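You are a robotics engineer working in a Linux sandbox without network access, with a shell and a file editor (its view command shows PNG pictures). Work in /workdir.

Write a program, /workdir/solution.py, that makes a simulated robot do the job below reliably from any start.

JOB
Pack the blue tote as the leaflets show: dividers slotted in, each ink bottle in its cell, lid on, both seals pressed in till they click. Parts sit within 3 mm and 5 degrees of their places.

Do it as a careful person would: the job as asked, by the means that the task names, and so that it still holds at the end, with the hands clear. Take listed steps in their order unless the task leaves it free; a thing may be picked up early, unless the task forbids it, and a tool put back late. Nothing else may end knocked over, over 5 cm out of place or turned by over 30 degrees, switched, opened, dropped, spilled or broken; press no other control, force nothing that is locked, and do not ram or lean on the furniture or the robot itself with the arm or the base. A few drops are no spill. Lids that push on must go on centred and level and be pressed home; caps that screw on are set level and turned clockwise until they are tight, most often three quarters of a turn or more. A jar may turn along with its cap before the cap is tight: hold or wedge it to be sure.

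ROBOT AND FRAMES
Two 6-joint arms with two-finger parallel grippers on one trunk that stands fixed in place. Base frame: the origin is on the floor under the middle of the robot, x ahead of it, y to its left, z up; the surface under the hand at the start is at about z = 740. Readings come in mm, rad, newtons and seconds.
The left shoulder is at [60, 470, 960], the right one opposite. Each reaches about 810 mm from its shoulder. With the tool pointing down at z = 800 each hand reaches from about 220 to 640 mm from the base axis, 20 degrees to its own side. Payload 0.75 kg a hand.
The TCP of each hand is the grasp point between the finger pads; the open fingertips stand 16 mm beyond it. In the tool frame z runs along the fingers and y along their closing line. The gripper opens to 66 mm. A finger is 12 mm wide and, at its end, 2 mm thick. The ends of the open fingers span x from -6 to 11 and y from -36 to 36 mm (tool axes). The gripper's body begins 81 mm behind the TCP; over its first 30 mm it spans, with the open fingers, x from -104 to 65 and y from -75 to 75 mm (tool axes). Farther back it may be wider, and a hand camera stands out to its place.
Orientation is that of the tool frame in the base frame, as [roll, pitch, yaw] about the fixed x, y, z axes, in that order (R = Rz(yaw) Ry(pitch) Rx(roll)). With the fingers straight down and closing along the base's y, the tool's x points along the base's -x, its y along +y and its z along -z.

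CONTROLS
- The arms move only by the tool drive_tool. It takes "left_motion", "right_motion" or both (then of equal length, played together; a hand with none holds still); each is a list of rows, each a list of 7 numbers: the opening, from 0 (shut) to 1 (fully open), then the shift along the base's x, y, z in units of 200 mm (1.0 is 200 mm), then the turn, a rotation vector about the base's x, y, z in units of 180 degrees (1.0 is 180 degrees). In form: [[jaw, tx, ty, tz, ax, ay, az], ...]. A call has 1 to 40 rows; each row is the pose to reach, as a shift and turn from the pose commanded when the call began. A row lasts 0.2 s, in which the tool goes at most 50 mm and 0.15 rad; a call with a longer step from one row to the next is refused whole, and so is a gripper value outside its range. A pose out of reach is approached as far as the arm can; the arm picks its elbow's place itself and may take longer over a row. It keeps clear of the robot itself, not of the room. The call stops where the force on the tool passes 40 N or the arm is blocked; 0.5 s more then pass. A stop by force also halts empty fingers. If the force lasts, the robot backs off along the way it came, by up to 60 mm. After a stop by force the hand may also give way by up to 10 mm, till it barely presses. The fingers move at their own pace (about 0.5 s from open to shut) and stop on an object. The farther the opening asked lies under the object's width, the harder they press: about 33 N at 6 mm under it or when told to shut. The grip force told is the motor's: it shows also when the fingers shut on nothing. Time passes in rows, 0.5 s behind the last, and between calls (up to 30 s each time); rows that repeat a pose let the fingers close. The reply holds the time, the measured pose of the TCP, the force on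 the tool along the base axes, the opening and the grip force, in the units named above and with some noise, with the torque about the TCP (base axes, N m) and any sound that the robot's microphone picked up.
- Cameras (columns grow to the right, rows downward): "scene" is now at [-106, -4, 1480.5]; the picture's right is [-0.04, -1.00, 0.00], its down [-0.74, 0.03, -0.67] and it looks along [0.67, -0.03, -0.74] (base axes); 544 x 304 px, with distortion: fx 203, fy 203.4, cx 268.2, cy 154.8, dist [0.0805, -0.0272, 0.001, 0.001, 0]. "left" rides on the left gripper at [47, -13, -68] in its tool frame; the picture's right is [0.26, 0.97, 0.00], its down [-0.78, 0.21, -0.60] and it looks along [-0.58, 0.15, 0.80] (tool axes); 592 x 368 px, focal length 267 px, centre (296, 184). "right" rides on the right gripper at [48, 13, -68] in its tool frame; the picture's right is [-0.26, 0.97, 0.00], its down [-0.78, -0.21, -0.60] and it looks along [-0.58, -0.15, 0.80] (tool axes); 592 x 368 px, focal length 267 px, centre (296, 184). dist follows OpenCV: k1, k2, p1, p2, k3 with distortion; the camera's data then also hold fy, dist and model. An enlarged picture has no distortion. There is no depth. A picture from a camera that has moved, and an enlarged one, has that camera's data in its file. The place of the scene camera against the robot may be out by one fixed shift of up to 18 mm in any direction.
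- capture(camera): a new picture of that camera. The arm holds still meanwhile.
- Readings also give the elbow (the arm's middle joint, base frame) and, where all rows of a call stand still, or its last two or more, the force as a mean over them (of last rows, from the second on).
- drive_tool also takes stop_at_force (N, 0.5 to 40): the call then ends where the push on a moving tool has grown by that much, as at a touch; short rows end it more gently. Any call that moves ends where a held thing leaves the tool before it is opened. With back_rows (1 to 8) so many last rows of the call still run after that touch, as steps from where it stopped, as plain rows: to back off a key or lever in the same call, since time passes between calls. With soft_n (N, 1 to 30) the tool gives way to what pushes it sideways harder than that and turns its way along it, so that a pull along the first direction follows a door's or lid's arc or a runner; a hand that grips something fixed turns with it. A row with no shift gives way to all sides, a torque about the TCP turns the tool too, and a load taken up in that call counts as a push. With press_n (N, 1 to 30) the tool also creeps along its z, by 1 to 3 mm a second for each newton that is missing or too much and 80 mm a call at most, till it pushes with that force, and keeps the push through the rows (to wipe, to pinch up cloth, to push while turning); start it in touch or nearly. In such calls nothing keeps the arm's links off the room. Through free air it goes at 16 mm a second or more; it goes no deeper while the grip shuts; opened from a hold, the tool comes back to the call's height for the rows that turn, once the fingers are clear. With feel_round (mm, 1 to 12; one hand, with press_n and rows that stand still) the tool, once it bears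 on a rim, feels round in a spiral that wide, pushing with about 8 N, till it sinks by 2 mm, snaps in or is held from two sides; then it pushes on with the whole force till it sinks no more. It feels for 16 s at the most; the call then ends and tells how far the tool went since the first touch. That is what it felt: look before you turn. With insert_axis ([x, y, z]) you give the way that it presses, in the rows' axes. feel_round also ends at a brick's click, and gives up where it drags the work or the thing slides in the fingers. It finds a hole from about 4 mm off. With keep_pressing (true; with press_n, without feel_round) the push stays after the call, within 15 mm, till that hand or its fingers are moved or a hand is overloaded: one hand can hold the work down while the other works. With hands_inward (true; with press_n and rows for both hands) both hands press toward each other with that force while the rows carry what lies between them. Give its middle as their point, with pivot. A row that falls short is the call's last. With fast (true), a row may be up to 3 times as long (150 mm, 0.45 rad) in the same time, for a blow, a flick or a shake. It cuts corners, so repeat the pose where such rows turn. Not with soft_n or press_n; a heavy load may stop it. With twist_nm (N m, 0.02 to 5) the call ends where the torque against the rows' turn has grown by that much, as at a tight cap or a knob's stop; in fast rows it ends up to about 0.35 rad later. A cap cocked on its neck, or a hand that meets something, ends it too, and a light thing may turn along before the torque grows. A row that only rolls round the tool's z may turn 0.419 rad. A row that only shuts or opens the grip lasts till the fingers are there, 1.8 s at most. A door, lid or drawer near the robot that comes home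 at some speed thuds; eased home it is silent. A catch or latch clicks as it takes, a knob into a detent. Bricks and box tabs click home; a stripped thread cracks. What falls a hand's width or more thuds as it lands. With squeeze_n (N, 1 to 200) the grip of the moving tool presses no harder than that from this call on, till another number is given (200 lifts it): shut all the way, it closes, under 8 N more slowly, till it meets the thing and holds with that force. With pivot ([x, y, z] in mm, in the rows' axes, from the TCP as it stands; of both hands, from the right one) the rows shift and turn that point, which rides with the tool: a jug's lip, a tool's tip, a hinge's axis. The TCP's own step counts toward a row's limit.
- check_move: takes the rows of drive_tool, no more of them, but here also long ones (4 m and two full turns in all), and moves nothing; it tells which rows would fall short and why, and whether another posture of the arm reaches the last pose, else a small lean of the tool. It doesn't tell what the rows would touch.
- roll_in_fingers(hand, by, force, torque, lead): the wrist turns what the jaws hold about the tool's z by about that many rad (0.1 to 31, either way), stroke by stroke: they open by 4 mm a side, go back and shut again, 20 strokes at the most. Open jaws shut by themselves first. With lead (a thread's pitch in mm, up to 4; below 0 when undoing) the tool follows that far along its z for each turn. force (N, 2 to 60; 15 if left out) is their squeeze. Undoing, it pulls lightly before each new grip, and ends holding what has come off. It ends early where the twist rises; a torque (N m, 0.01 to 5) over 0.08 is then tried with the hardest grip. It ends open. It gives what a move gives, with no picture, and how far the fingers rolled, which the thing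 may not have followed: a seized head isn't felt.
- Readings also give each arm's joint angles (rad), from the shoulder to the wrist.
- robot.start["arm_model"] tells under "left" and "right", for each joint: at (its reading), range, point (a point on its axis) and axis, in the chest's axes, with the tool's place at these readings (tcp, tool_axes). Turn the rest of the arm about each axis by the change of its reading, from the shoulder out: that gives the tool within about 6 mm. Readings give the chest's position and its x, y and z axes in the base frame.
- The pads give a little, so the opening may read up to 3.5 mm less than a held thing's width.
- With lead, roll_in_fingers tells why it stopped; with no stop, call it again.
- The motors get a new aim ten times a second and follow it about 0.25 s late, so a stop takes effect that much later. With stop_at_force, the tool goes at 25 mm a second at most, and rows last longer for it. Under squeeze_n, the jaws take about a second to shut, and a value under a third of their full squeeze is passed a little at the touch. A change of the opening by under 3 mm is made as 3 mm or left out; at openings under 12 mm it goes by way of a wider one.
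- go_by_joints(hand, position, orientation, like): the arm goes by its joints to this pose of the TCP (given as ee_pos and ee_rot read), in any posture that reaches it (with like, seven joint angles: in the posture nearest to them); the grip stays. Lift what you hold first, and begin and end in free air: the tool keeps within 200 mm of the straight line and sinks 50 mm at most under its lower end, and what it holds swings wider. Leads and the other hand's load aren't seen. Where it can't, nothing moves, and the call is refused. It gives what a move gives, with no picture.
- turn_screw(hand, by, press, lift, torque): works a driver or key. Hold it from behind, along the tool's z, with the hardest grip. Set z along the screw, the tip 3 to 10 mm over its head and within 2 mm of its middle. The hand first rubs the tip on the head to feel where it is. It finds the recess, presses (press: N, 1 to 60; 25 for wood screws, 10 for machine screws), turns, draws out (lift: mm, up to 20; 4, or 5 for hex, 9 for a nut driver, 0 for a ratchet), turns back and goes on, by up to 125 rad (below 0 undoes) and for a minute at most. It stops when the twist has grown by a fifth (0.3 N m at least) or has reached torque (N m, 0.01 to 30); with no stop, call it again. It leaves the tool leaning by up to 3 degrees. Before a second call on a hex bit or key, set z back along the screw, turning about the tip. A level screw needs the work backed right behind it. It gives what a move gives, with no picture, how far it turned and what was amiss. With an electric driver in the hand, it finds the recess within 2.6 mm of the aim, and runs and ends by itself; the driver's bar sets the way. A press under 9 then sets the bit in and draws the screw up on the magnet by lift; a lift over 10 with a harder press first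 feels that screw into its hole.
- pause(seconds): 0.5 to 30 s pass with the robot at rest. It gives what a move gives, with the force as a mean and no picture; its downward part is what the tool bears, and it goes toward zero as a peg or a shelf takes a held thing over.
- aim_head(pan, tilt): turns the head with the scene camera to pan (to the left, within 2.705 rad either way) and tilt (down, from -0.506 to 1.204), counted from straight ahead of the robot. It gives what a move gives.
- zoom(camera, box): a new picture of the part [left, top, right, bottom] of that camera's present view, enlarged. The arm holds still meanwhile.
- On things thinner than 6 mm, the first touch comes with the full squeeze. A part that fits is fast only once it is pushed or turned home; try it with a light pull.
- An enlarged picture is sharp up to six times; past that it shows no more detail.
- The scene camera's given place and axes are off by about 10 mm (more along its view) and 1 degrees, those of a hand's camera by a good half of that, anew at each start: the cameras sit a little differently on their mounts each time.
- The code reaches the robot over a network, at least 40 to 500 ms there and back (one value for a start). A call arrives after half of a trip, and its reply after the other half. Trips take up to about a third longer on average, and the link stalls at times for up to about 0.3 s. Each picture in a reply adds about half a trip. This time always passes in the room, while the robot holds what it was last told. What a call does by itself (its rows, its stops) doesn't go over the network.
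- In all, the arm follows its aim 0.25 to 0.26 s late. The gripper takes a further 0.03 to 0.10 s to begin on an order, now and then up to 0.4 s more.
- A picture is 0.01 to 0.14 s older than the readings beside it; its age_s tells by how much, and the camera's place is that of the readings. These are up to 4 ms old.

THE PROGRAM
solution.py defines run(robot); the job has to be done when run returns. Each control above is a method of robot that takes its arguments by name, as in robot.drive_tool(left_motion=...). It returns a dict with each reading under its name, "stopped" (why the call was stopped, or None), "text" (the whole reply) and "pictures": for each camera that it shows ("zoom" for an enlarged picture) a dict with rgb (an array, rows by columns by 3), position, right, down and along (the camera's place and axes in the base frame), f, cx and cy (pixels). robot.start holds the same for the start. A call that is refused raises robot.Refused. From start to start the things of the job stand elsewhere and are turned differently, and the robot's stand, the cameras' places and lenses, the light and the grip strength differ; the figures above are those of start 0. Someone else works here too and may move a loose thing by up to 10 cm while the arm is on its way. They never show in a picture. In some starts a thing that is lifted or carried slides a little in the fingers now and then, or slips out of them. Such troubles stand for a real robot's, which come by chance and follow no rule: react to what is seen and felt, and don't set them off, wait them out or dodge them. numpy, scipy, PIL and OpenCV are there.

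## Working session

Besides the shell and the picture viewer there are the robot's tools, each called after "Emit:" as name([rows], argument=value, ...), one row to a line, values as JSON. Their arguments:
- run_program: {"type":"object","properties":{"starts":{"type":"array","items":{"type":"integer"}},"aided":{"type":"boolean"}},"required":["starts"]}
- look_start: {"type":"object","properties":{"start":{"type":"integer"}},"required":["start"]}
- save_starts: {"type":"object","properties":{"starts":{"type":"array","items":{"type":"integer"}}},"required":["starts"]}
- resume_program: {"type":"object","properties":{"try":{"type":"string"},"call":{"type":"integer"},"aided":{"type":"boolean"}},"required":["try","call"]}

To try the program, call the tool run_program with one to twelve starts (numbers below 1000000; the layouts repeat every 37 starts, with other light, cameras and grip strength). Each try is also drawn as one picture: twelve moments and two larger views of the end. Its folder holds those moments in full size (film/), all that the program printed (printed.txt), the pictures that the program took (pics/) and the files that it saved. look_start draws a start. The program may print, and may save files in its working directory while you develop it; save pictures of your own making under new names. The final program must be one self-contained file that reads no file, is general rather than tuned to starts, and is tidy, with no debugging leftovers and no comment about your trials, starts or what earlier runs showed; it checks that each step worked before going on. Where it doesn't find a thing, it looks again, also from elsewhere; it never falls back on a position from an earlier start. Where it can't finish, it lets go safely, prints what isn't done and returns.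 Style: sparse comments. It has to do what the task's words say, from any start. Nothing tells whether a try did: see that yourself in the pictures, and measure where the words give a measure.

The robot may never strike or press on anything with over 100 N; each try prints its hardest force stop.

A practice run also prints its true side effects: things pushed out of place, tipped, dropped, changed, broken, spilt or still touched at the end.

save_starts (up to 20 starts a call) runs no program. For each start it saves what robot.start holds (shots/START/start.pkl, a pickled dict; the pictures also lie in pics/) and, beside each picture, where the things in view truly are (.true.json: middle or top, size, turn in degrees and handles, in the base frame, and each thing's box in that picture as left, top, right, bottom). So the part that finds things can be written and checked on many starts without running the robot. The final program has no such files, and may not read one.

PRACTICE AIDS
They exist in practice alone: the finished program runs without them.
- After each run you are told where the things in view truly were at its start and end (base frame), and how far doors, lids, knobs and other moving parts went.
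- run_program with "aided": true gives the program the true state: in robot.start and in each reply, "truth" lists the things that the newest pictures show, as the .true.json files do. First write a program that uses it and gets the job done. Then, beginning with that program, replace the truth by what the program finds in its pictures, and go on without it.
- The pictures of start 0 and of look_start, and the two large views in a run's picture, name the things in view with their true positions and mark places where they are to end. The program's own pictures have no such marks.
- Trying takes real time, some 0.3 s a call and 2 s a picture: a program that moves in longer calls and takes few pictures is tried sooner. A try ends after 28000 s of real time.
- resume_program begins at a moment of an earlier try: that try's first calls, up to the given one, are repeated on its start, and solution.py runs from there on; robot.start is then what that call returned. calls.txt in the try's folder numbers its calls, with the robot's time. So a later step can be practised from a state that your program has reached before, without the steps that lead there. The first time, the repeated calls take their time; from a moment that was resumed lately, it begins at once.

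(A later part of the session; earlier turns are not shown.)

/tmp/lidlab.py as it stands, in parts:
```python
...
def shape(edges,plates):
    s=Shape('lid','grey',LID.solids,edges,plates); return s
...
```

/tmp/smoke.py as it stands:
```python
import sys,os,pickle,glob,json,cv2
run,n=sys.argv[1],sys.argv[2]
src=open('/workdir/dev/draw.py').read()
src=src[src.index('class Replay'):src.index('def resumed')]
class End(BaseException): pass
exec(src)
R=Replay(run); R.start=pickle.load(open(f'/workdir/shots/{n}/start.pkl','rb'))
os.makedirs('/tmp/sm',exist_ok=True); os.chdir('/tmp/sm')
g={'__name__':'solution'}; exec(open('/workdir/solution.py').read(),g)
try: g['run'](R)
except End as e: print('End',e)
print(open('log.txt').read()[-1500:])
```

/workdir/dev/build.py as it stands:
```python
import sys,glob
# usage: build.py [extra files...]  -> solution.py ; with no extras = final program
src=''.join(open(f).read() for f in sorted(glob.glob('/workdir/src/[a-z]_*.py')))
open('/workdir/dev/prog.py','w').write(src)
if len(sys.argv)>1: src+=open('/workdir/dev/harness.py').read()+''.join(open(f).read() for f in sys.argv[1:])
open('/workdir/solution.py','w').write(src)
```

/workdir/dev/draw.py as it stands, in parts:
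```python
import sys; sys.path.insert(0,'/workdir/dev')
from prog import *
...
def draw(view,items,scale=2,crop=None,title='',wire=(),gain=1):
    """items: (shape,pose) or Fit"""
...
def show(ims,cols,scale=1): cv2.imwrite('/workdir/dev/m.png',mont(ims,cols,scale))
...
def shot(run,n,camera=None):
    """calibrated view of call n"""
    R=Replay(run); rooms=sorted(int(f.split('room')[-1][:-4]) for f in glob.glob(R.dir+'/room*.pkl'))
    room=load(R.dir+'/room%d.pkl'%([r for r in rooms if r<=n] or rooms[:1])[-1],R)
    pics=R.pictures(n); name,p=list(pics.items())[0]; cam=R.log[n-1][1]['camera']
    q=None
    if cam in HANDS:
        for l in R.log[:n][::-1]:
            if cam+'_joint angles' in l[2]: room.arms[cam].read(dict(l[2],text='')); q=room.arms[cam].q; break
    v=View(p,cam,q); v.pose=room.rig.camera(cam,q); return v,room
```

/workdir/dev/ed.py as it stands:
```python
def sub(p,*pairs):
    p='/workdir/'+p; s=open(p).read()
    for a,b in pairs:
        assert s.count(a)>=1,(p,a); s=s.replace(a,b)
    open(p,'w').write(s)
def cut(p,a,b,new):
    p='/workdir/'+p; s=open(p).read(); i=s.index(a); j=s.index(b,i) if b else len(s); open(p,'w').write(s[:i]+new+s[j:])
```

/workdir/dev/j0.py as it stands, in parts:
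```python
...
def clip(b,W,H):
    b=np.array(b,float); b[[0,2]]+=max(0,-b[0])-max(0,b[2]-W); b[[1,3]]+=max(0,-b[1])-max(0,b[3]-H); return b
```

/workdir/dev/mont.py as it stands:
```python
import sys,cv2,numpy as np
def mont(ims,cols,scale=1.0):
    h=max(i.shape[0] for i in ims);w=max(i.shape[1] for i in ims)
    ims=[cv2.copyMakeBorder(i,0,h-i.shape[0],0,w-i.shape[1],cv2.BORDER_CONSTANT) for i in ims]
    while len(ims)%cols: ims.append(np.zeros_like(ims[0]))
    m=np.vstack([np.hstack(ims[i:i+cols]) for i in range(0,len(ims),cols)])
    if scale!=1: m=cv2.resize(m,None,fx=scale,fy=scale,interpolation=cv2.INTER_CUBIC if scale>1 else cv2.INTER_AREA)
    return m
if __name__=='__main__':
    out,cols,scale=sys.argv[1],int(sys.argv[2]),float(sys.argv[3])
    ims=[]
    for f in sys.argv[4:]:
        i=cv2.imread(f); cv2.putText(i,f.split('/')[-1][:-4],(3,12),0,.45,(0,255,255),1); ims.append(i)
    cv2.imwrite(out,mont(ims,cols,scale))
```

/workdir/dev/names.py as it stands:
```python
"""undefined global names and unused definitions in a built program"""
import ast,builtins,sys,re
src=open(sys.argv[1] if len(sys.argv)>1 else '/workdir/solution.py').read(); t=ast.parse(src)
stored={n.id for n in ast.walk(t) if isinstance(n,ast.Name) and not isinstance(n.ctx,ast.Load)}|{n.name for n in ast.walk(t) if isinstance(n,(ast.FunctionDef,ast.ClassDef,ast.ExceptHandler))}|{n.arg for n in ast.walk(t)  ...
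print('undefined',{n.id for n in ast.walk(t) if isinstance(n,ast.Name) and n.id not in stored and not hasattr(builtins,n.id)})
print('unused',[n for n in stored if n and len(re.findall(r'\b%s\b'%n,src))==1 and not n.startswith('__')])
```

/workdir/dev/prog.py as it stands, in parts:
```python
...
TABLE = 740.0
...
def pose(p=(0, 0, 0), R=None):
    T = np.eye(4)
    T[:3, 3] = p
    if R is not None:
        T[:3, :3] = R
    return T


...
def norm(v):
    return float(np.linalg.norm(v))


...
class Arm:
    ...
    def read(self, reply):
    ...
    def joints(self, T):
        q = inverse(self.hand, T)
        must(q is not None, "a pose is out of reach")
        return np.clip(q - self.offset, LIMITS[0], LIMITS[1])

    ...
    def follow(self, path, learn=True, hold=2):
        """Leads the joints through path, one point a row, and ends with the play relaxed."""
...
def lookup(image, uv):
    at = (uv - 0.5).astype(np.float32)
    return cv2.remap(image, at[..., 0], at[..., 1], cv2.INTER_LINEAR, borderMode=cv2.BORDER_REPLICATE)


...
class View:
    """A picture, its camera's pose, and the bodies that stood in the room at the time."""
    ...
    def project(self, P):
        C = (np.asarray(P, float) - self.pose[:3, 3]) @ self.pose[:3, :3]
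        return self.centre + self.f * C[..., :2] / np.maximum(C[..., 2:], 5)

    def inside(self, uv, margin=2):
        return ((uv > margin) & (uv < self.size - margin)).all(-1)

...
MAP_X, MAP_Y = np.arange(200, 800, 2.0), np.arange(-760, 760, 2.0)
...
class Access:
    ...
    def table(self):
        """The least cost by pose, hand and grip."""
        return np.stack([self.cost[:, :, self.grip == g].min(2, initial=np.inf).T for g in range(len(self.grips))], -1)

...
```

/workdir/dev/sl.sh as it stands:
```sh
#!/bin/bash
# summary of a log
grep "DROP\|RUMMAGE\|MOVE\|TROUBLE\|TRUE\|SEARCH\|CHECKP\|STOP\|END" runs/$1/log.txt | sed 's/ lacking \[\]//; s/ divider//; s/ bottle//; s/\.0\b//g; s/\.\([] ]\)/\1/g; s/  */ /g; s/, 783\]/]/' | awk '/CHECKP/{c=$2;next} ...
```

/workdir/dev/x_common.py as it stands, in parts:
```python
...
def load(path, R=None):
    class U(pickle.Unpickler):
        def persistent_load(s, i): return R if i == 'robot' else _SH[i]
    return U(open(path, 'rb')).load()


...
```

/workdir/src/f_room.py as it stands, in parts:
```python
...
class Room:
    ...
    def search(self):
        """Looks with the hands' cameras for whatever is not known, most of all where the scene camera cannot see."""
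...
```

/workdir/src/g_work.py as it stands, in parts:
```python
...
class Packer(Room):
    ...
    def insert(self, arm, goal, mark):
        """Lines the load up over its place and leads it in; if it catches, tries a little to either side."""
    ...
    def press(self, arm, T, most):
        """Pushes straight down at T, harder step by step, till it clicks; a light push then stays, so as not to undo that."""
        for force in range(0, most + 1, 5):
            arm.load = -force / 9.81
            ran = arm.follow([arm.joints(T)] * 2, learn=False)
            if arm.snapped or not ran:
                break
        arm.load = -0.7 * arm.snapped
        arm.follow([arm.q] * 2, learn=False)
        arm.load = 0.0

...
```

```bash
cd /workdir && python - <<'EOF'
import sys; sys.path.insert(0,'/workdir/dev')
from ed import *
sub('src/g_work.py',('''till it clicks; a light push then stays, so as not to undo that."""
        for force in range(0, most + 1, 5):
            arm.load = -force / 9.81
            ran = arm.follow([arm.joints(T)] * 2, learn=False)
            if arm.snapped or not ran:
                break
''','''till one step past the click; a light push then stays."""
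        for force in range(0, most + 1, 5):
            arm.load, last = -force / 9.81, arm.snapped
            if not arm.follow([arm.joints(T)] * 2, learn=False) or last:
                break
'''))
EOF
dev/sl.sh 041_start491; dev/sl.sh 041_start497;  n=$(grep -n "not seen in" runs/041_start490/log.txt | cut -d: -f1); sed -n "$((n-22)),$((n+10))p" runs/041_start490/log.txt | cut -c1-200
```

```text
42 MOVE right long [ 378 -138]->[ 518 -146] place 0 cost 0.2 tilt 9,9 cpu 25 => [0 0 0] tilt 0 yaw 0 tote [523, -147] -97
108 MOVE right short [310 -58]->[ 510 -208] place 3 cost 0.2 tilt 8,9 cpu 11 => [-0.5 0.1 0 ] tilt 0 yaw 0 tote [523, -147] -97
160 MOVE right short [347 -58]->[ 519 -145] place 1 cost 0.5 tilt 9,8 cpu 7 => [1 0.1 0 ] tilt 0 yaw 0 tote [523, -147] -98
213 MOVE right short [ 340 -215]->[527 -81] place 2 cost 1.4 tilt 8,8 cpu 9 => [-0.6 0.7 0 ] tilt 0 yaw 0 tote [523, -147] -97
315 MOVE left green [535 176]->[490 280] place None cost 4.8 tilt 9,8 cpu 3
315 TROUBLE the green is not where it was
326 MOVE left yellow [591 82]->[630 260] place None cost 5.2 tilt 31,30 cpu 5 => [ 5 -2 -0.3] tilt 0 yaw 17 tote [523, -147] -97
360 MOVE left red [505 82]->[390 120] place None cost 4.7 tilt 17,17 cpu 3 => [ 5 -3 -0.3] tilt 0 yaw -23 tote [523, -147] -97
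392 MOVE right tote [ 518 -145]->[500 60] place None cost 0.7 tilt 17,17 cpu 3 => [ 3 -1 0] tilt 0 yaw 0 tote [503, 59] -98
427 MOVE left black [336 71]->[471 97] place 9 cost 0.1 tilt 9,8 cpu 1 => [-0.2 0.2 -0.3] tilt 0 yaw -44 tote [503, 59] -98
473 MOVE left yellow [633 261]->[536 88] place 6 cost 0.3 tilt 24,23 cpu 2 => [-1.1 -0.5 -0.3] tilt 0 yaw -5 tote [503, 59] -98
529 MOVE left red [392 119]->[480 161] place 11 cost 0.3 tilt 0,0 cpu 1 => [-0.1 0.2 -0.3] tilt 0 yaw -30 tote [503, 59] -98
586 MOVE left yellow [331 192]->[462 34] place 7 cost 0.3 tilt 17,16 cpu 2 => [ 0.3 -0.6 -0.3] tilt 0 yaw 8 tote [503, 59] -98
636 MOVE left green [421 225]->[545 152] place 4 cost 0.5 tilt 17,16 cpu 2 => [-0.1 0.6 -0.3] tilt 0 yaw -14 tote [503, 59] -98
685 MOVE left black [642 170]->[527 25] place 8 cost 1 tilt 31,30 cpu 1 => [ 0.1 0.8 -0.3] tilt 0 yaw -39 tote [503, 59] -98
735 MOVE left red [570 300]->[518 -39] place 10 cost 1.6 tilt 39,39 cpu 2 => [-0 0.8 -0.3] tilt 0 yaw 8 tote [503, 59] -98
799 MOVE left green [565 224]->[453 -30] place 5 cost 2.3 tilt 30,30 cpu 2 => [ 4.7 -2.5 -0.3] tilt 0 yaw -29 tote [501, 52] -99
854 TROUBLE audit green True
854 MOVE right green [453 -32]->[450 -37] place 5 cost 2.3 tilt 9,9 cpu 4 => [-0.7 -0.3 -0.3] tilt 0 yaw -30 tote [501, 52] -99
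913 MOVE right lid [ 490 -598]->[497 54] place 12 cost 2.4 tilt 36,36 cpu 5 => [-1 -0.2 0 ] tilt 0 yaw 0 tote [500, 51] -99
963 MOVE right seal [ 622 -374]->[474 -93] place 14 cost 3 tilt 15,75 cpu 1 => [ 0.3 -1 0 ] tilt 0 yaw 14 tote [500, 51] -99
1018 MOVE right seal [ 668 -155]->[497 -46] place None cost 16.1 tilt 39,40 cpu 1 => [-0.2 -4.4 0.2] tilt 91 yaw 41 tote [500, 51] -99
1054 MOVE left seal [493 -49]->[518 198] place 13 cost 2.7 tilt 37,51 cpu 1 => [-0.3 1 0 ] tilt 0 yaw -43 tote [500, 51] -99
1054 END 0 2065.5 cpu 155.735531218

44 MOVE right PUSH seal [ 429 -153] by [ 1 -55 0] cpu 10 => [ 23.9 -33.1 -0.5] tilt 91 yaw 31 tote [540, -50] -90
86 MOVE right PUSH seal [ 466 -189] by [ 2 -100 0] cpu 4 => [ 11.3 -76.5 -0.1] tilt 91 yaw 18 tote [540, -50] -90
113 MOVE right tote [539 -53]->[490 -40] place None cost 0.3 tilt 17,18 cpu 11 => [ 0 1 -0] tilt 0 yaw 0 tote [490, -39] -91
141 MOVE right long [388 -46]->[489 -41] place 0 cost 1.8 tilt 8,8 cpu 1 => [-1 -0 0] tilt 0 yaw 0 tote [489, -38] -91
202 MOVE right short [312 29]->[ 487 -105] place 3 cost 0.5 tilt 9,9 cpu 2 => [-0 -0.1 0 ] tilt 0 yaw 0 tote [489, -39] -91
257 MOVE right short [ 356 -126]->[488 -42] place 1 cost 1.3 tilt 8,9 cpu 2 => [0 0 0] tilt 0 yaw 0 tote [490, -37] -91
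314 MOVE left short [349 31]->[490 24] place 2 cost 1.9 tilt 8,8 cpu 2 => [-1 -0.9 0 ] tilt 0 yaw 0 tote [490, -37] -91
372 MOVE left black [665 236]->[458 -7] place 9 cost 1 tilt 31,30 cpu 2 => [-0.5 -0.9 -0.3] tilt 0 yaw 21 tote [490, -37] -91
427 MOVE left red [488 366]->[459 58] place 11 cost 1.2 tilt 17,16 cpu 2 => [-0 -1.8 -0.3] tilt 0 yaw -33 tote [490, -37] -91
476 MOVE left green [538 179]->[524 56] place 4 cost 1.3 tilt 17,17 cpu 2 => [ 0.1 -0.8 -0.3] tilt 0 yaw 20 tote [490, -37] -91
529 MOVE left yellow [558 277]->[523 -8] place 6 cost 1.4 tilt 31,31 cpu 2 => [-0.4 -1 -0.3] tilt 0 yaw 22 tote [490, -37] -91
577 MOVE right black [324 163]->[522 -72] place 8 cost 1.6 tilt 31,30 cpu 1
577 TROUBLE the black is not where it was
588 MOVE left black [356 255]->[522 -72] place 8 cost 2.4 tilt 39,40 cpu 3 => [-1.4 -0.1 -0.3] tilt 0 yaw -9 tote [490, -37] -91
639 MOVE left red [445 178]->[370 160] place None cost 6.5 tilt 0,0 cpu 2 => [-1 2 -0.3] tilt 0 yaw 20 tote [490, -37] -91
669 MOVE right red [369 160]->[ 520 -137] place 10 cost 2.4 tilt 40,40 cpu 1 => [-1.9 -0.2 -0.3] tilt 0 yaw 4 tote [490, -37] -91
726 MOVE left yellow [664 134]->[370 160] place None cost 9.6 tilt 40,40 cpu 2 => [ 1 2 -0.3] tilt 0 yaw 39 tote [490, -37] -91
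758 MOVE right yellow [370 160]->[457 -71] place 7 cost 3.9 tilt 40,39 cpu 1 => [-0.6 -0.1 -0.3] tilt 0 yaw 23 tote [490, -37] -91
803 MOVE left tote [490 -40]->[510 60] place None cost 0.6 tilt 9,8 cpu 2 => [2 6 0] tilt 0 yaw 0 tote [512, 66] -98
832 MOVE left green [465 278]->[466 -28] place 5 cost 2.1 tilt 30,31 cpu 1 => [ 0.1 -0.6 -0.3] tilt 0 yaw 10 tote [512, 66] -98
887 TROUBLE audit yellow True
887 TROUBLE audit red True
887 TROUBLE audit black True
887 TROUBLE audit black True
887 MOVE left black [539 25]->[539 27] place 8 cost 1.1 tilt 30,31 cpu 5 => [ 0.2 -0.2 -0.3] tilt 0 yaw -24 tote [512, 66] -98
938 MOVE left black [483 98]->[483 100] place 9 cost 1.2 tilt 9,9 cpu 2 => [-0.5 2.2 -0.3] tilt 0 yaw 23 tote [512, 66] -98
999 MOVE left yellow [474 33]->[475 36] place 7 cost 1.9 tilt 31,30 cpu 2 => [-0.9 0.2 -0.3] tilt 0 yaw 40 tote [512, 66] -98
1054 MOVE left red [531 -40]->[531 -36] place 10 cost 2.8 tilt 40,40 cpu 1 => [-0.9 -0.4 -0.3] tilt 0 yaw -11 tote [512, 66] -98
1103 MOVE right lid [ 551 -418]->[511 64] place 12 cost 2.8 tilt 44,44 cpu 3 => [-0.1 1 0 ] tilt 0 yaw 1 tote [512, 66] -98
1151 MOVE right seal [ 473 -268]->[492 -82] place 14 cost 1.3 tilt 30,59 cpu 1 => [0.8 1.2 0 ] tilt 0 yaw 39 tote [512, 66] -97
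1204 MOVE right seal [ 353 -392]->[336 151] place None cost 8.5 tilt 30,30 cpu 1 => [-0.2 5.8 0 ] tilt 91 yaw -34 tote [512, 66] -97
1233 MOVE left seal [334 154]->[530 210] place 13 cost 2.1 tilt 30,60 cpu 1 => [ 0.2 -1.1 0 ] tilt 0 yaw 9 tote [512, 66] -97
1233 END 0 2040.2 cpu 143.420854472
CHECKPOINT 1039 t 1738.4
   fit379 lid s n[140] s0.99 d[ 0.   0.   0.1  0.   0.  -0. ] sd[0.1 0.5 0.5 0.1 0.1 0.1]
   fit380 lid l n[174] s0.98 d[ 0.1  1.5 -1.  -0.  -0.3 -0.1] sd[0.4 0.1 0.4 0.2 0.1 0.1]
   fit381 lid r n[128] s1.00 d[ 2.1 -0.8  0.1  0.1 -0.  -0. ] sd[0.4 0.3 0.6 0.2 0.1 0.1]
MOVE right seal [ 280. -423.]->[462. 126.] place 13 cost 2.6 tilt 29,59 cpu 1 lacking []
   fit382 seal r n[85] s0.89 d[-0.3 -0.4  0.8 -0.5 -0.1 -0. ] sd[0.3 0.  0.1 0.2 0.1 0.1]
   fit383 seal r n[58] s0.57 d[ 0.   0.   0.3  0.1 -0.   0. ] sd[0.3 0.1 0.1 0.4 0.1 0.1]
   fit384 seal r n[86] s0.90 d[-0.1 -0.  -0.  -0.  -0.   0. ] sd[0.3 0.1 0.1 0.3 0.1 0.1]
   grip 38.2 true[-147.4   -2.    90. ] tilt0
   grip 16.2 
   withdraw true[-367.4  231.7   20. ] tilt92
   fit385 lid r n[44] s0.98 d[ 0.7  0.9 -0.3  0.1  0.   0.1] sd[0.1 1.  0.4 0.2 0.1 0.3]
   fit386 lid s n[71] s0.99 d[-0.1  0.2 -0.   0.   0.  -0. ] sd[0.2 0.3 0.3 0.  0.  0.1]
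   fit387 lid l n[97] s0.98 d[-0.1 -0.   0.  -0.   0.  -0. ] sd[0.2 0.1 0.2 0.  0.  0. ]
   fit388 seal r+s+l n[37, 0, 16] s0.62 d[ 2.1 -0.1  0.7 -0.3 -0.2  0. ] sd[0.1 0.1 0.1 0.3 0.4 0.6]
   fit389 seal r+s+l n[37, 0, 15] s0.61 d[ 2.1 -0.1  0.7 -0.2 -0.1  0. ] sd[0.1 0.1 0.1 0.3 0.4 0.6]
   bring h20 miss[ 0.1 -0.5  0.1] F[-2.2 -4.7 -0.4] true[147.1  -0.  110. ] tilt2
   fit390 lid r n[29] s0.76 d[ 1.1  1.  -1.5  0.2  0.1  0.2] sd[0.4 1.1 0.5 0.2 0.1 0.3]
   fit391 lid s n[73] s0.99 d[-0.1  0.1 -0.  -0.   0.  -0. ] sd[0.2 0.3 0.3 0.  0.  0.1]
   fit392 lid l n[96] s0.98 d[-0.1 -0.1 -0.  -0.  -0.  -0. ] sd[0.3 0.1 0.2 0.  0.  0. ]
   fit393 seal r+s+l n[33, 0, 7] s0.48 d[ 1.1 -0.1  0.3 -0.   0.5  0. ] sd[0.1 0.1 0.1 0.3 0.5 0.6]
   fit394 seal r+s+l n[30, 0, 8] s0.49 d[ 0.9 -0.   1.7  0.6 10.9  0.1] sd[0.1 0.1 0.1 0.3 0.5 0.6]
TROUBLE the seal is not seen in the hand
   withdraw true[145.1   0.2 108. ] tilt2
CHECKPOINT 1074 t 1794.4
   fit395 lid s n[140] s0.99 d[ 0. -0.  0.  0.  0. -0.] sd[0.1 0.5 0.5 0.1 0.1 0.1]
   fit396 lid l n[171] s0.97 d[ 0.1  1.4 -1.1 -0.1 -0.3 -0.1] sd[0.4 0.1 0.4 0.2 0.1 0.1]
MOVE right seal [ 365. -305.]->[462. 126.] place 13 cost 2.7 tilt 45,59 cpu 0 lacking []
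   withdraw true[-276.7  133.9  394. ] tilt72
   fit397 lid r n[41] s0.98 d[ 0.3  0.8  0.2 -0.   0.2  0.1] sd[0.1 0.9 0.3 0.1 0.1 0.3]
   fit398 lid s n[74] s1.00 d[-0.1  0.1 -0.   0.  -0.  -0. ] sd[0.2 0.3 0.3 0.  0.  0.1]
   fit399 lid l n[97] s0.98 d[-0.1  0.  -0.1 -0.  -0.  -0. ] sd[0.2 0.1 0.2 0.  0.  0. ]
   fit400 seal r+s+l n[34, 0, 17] s0.61 d[ 0.1  0.1 -0.1  0.2  0.7  0. ] sd[0.1 0.1 0.1 0.3 0.5 0.6]
```

```bash
cd /workdir; ls start0/pics
```

```text
000_left.json
000_left.png
000_right.json
000_right.png
000_scene.json
000_scene.png
```

View /workdir/runs/041_start497/film.png

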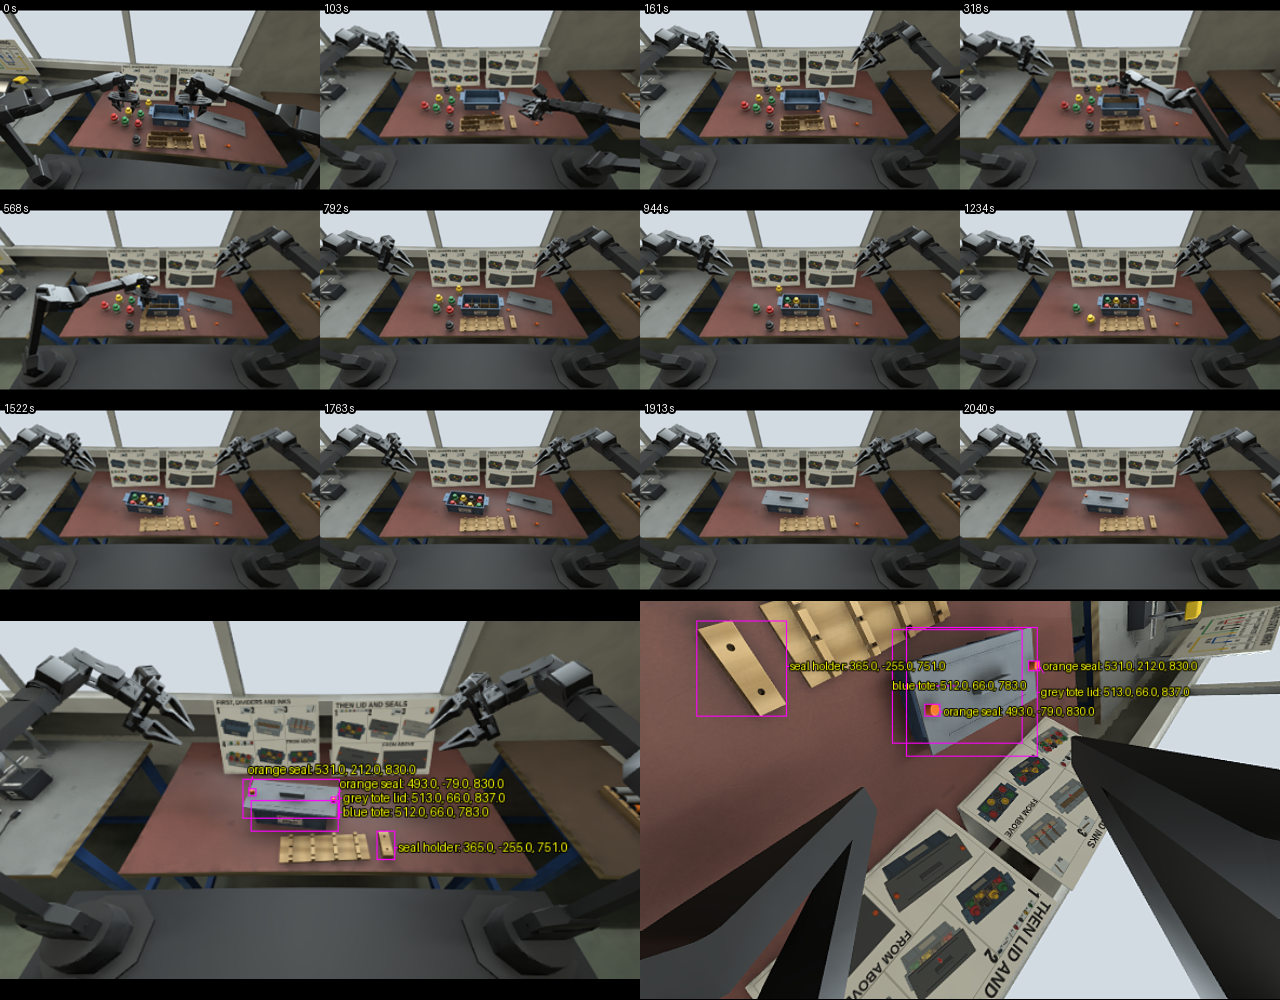

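```bash
cd /workdir; ls shots | wc -l; ls shots | tr '\n' ' ' | cut -c1-600; echo; ls runs/041_start497/film | head -3; ls runs/041_start497/pics | head -30 | tr '\n' ' '
```

```text
99
0 1 10 11 12 13 14 15 16 17 18 19 195 196 2 20 21 22 23 24 25 26 27 28 29 3 30 300 301 302 303 304 305 306 307 308 309 31 310 311 312 313 314 315 316 317 318 319 32 320 321 322 323 324 325 326 327 328 329 33 330 331 332 333 334 335 336 337 338 339 34 340 341 342 343 344 345 346 347 348 349 35 350 351 352 353 354 355 356 357 358 359 36 4 5 6 7 8 9 

00_0s.png
01_103s.png
02_161s.png
000_left.json 000_left.png 000_right.json 000_right.png 000_scene.json 000_scene.png 004_scene.json 004_scene.png 005_zoom.json 005_zoom.png 006_zoom.json 006_zoom.png 007_zoom.json 007_zoom.png 010_left.json 010_left.png 012_left.json 012_left.png 016_left.json 016_left.png 020_left.json 020_left.png 023_left.json 023_left.png 026_left.json 026_left.png 029_left.json 029_left.png 032_zoom.json 032_zoom.png 
```

```bash
cd /workdir && cat > /tmp/t14.py <<'EOF'
exec(open('/workdir/dev/draw.py').read())
import re
best={}
for d in sorted(glob.glob('/workdir/runs/03[5-9]_*')+glob.glob('/workdir/runs/04[01]_*')):
    s=int(d.split('start')[1]); best[s%37]=d
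ims=[]
for k in sorted(best):
    d=best[k]; f=d+'/pics/005_zoom.png'
    im=cv2.imread(f)
    im=im[:150,244:].copy(); cv2.putText(im,str(k),(3,14),0,.5,(0,255,255),1); ims.append(im)
print(len(ims),ims[0].shape)
show(ims[:10],5)
EOF
python /tmp/t14.py
```

```text
[ WARN:0@0.423] global loadsave.cpp:275 findDecoder imread_('/workdir/runs/040_start446/pics/005_zoom.png'): can't open/read file: check file path/integrity
Traceback (most recent call last):
  File "/tmp/t14.py", line 10, in <module>
    im=im[:150,244:].copy(); cv2.putText(im,str(k),(3,14),0,.5,(0,255,255),1); ims.append(im)
       ~~^^^^^^^^^^^
TypeError: 'NoneType' object is not subscriptable
```

View /workdir/dev/m.png

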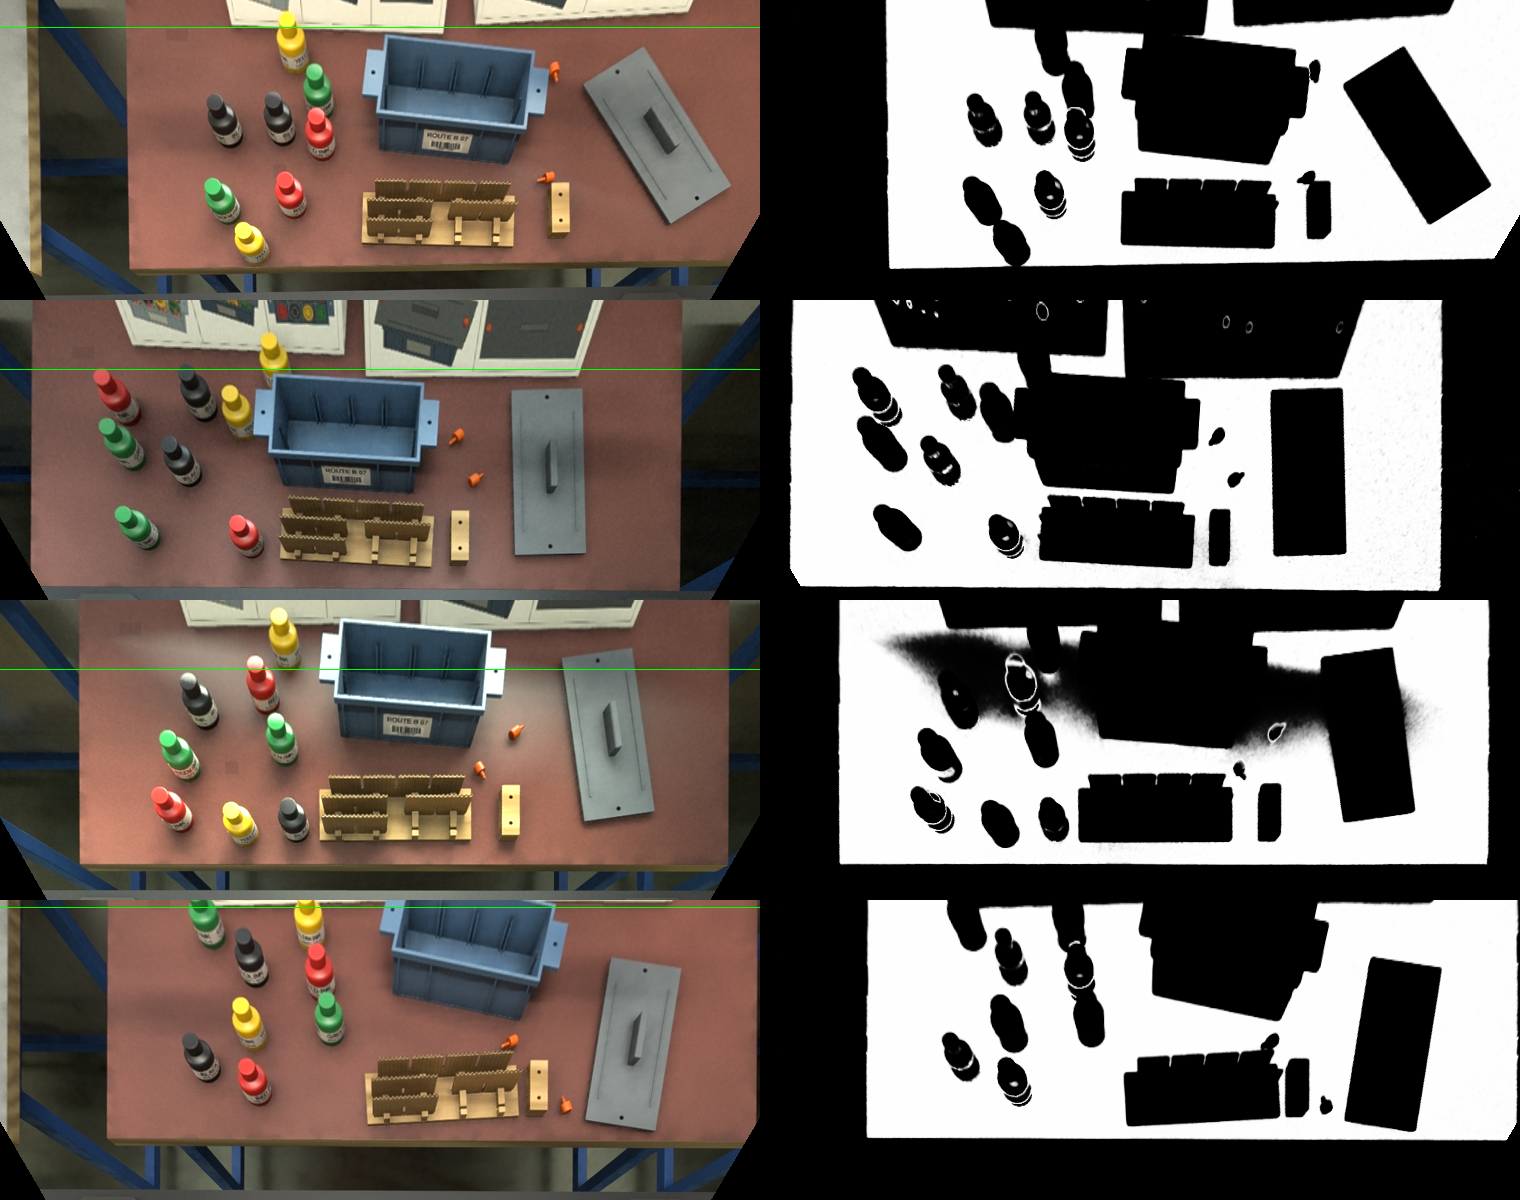

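```bash
cd /workdir && cat > /tmp/t14.py <<'EOF'
exec(open('/workdir/dev/draw.py').read())
import re
best={}
for d in sorted(glob.glob('/workdir/runs/03[5-9]_*')+glob.glob('/workdir/runs/04[01]_*')):
    s=int(d.split('start')[1]); best[s%37]=d
ims=[]
for k in sorted(best):
    d=best[k]
    f=sorted(glob.glob(d+'/room*.pkl'),key=lambda f:int(re.search(r'room(\d+)',f).group(1)))
    room=load(f[1]); far=room.table.fixtures[1].shape.corners[:,0].min()
    ys=np.flatnonzero(room.table.inland[150]>0)
    near=MAP_X[np.argmax(room.table.inland[:,380]>0)]; far=near+470
    a=np.arange(330,-170,-1.7); b=np.arange(150,0,-1.7)
    P=np.array([far,0,TABLE])+a[None,:,None]*Y+b[:,None,None]*np.array([0.26,0,0.97])
    top=None
    for p in sorted(glob.glob(d+'/pics/0[0-3]*.json')):
        if 'scene' in p or '000_' in p: continue
        j=json.load(open(p)); j['rgb']=cv2.imread(p[:-4]+'png')
        v=View(j,'x'); uv=v.project(P); ins=v.inside(uv)
        im=np.where(ins[...,None],lookup(v.rgb,uv),0)
        white=(im.min(2)>110).mean(); sc=white*min(1,1.7*v.f/norm(v.pose[:3,3]-P[40,150]))**0.5
        if not top or sc>top[0]: top=sc,im
    im=np.clip(top[1]*1.3,0,255).astype(np.uint8).copy(); cv2.putText(im,str(k),(3,14),0,.5,(0,255,255),1); ims.append(im)
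print(len(ims),ims[0].shape)
show(ims,5)
EOF
python /tmp/t14.py
```

```text
37 (89, 295, 3)
```

View /workdir/dev/m.png

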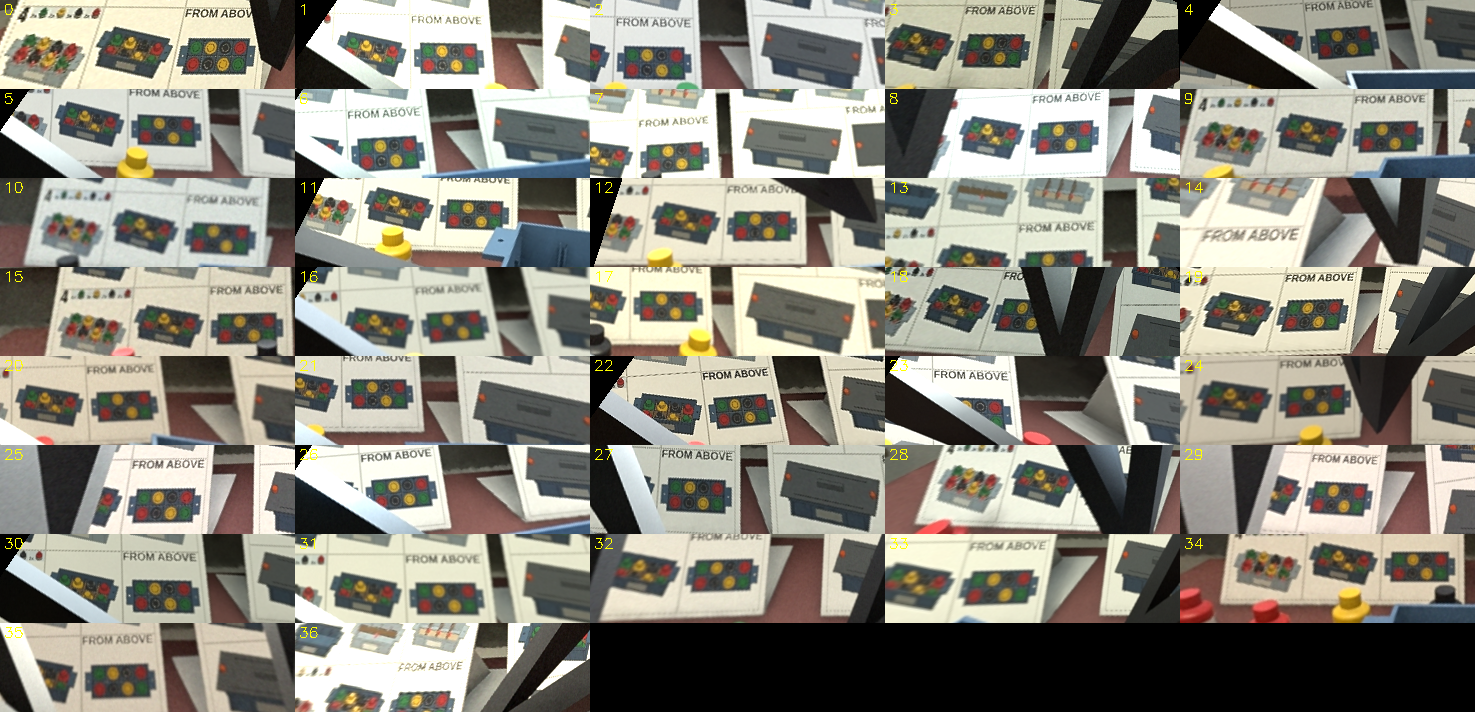

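```bash
cd /workdir && mkdir -p bak/v16 && cp src/*.py bak/v16/ && python dev/build.py && python dev/names.py && timeout 300 python /tmp/smoke.py 041_start485 485 2>&1 | tail -3; python dev/build.py dev/x_common.py dev/x_spy.py dev/x_6.py
```

```text
undefined set()
unused []
    R=Replay(run); R.start=pickle.load(open(f'/workdir/shots/{n}/start.pkl','rb'))
                                       ~~~~^^^^^^^^^^^^^^^^^^^^^^^^^^^^^^^^^^^^^^
FileNotFoundError: [Errno 2] No such file or directory: '/workdir/shots/485/start.pkl'
```

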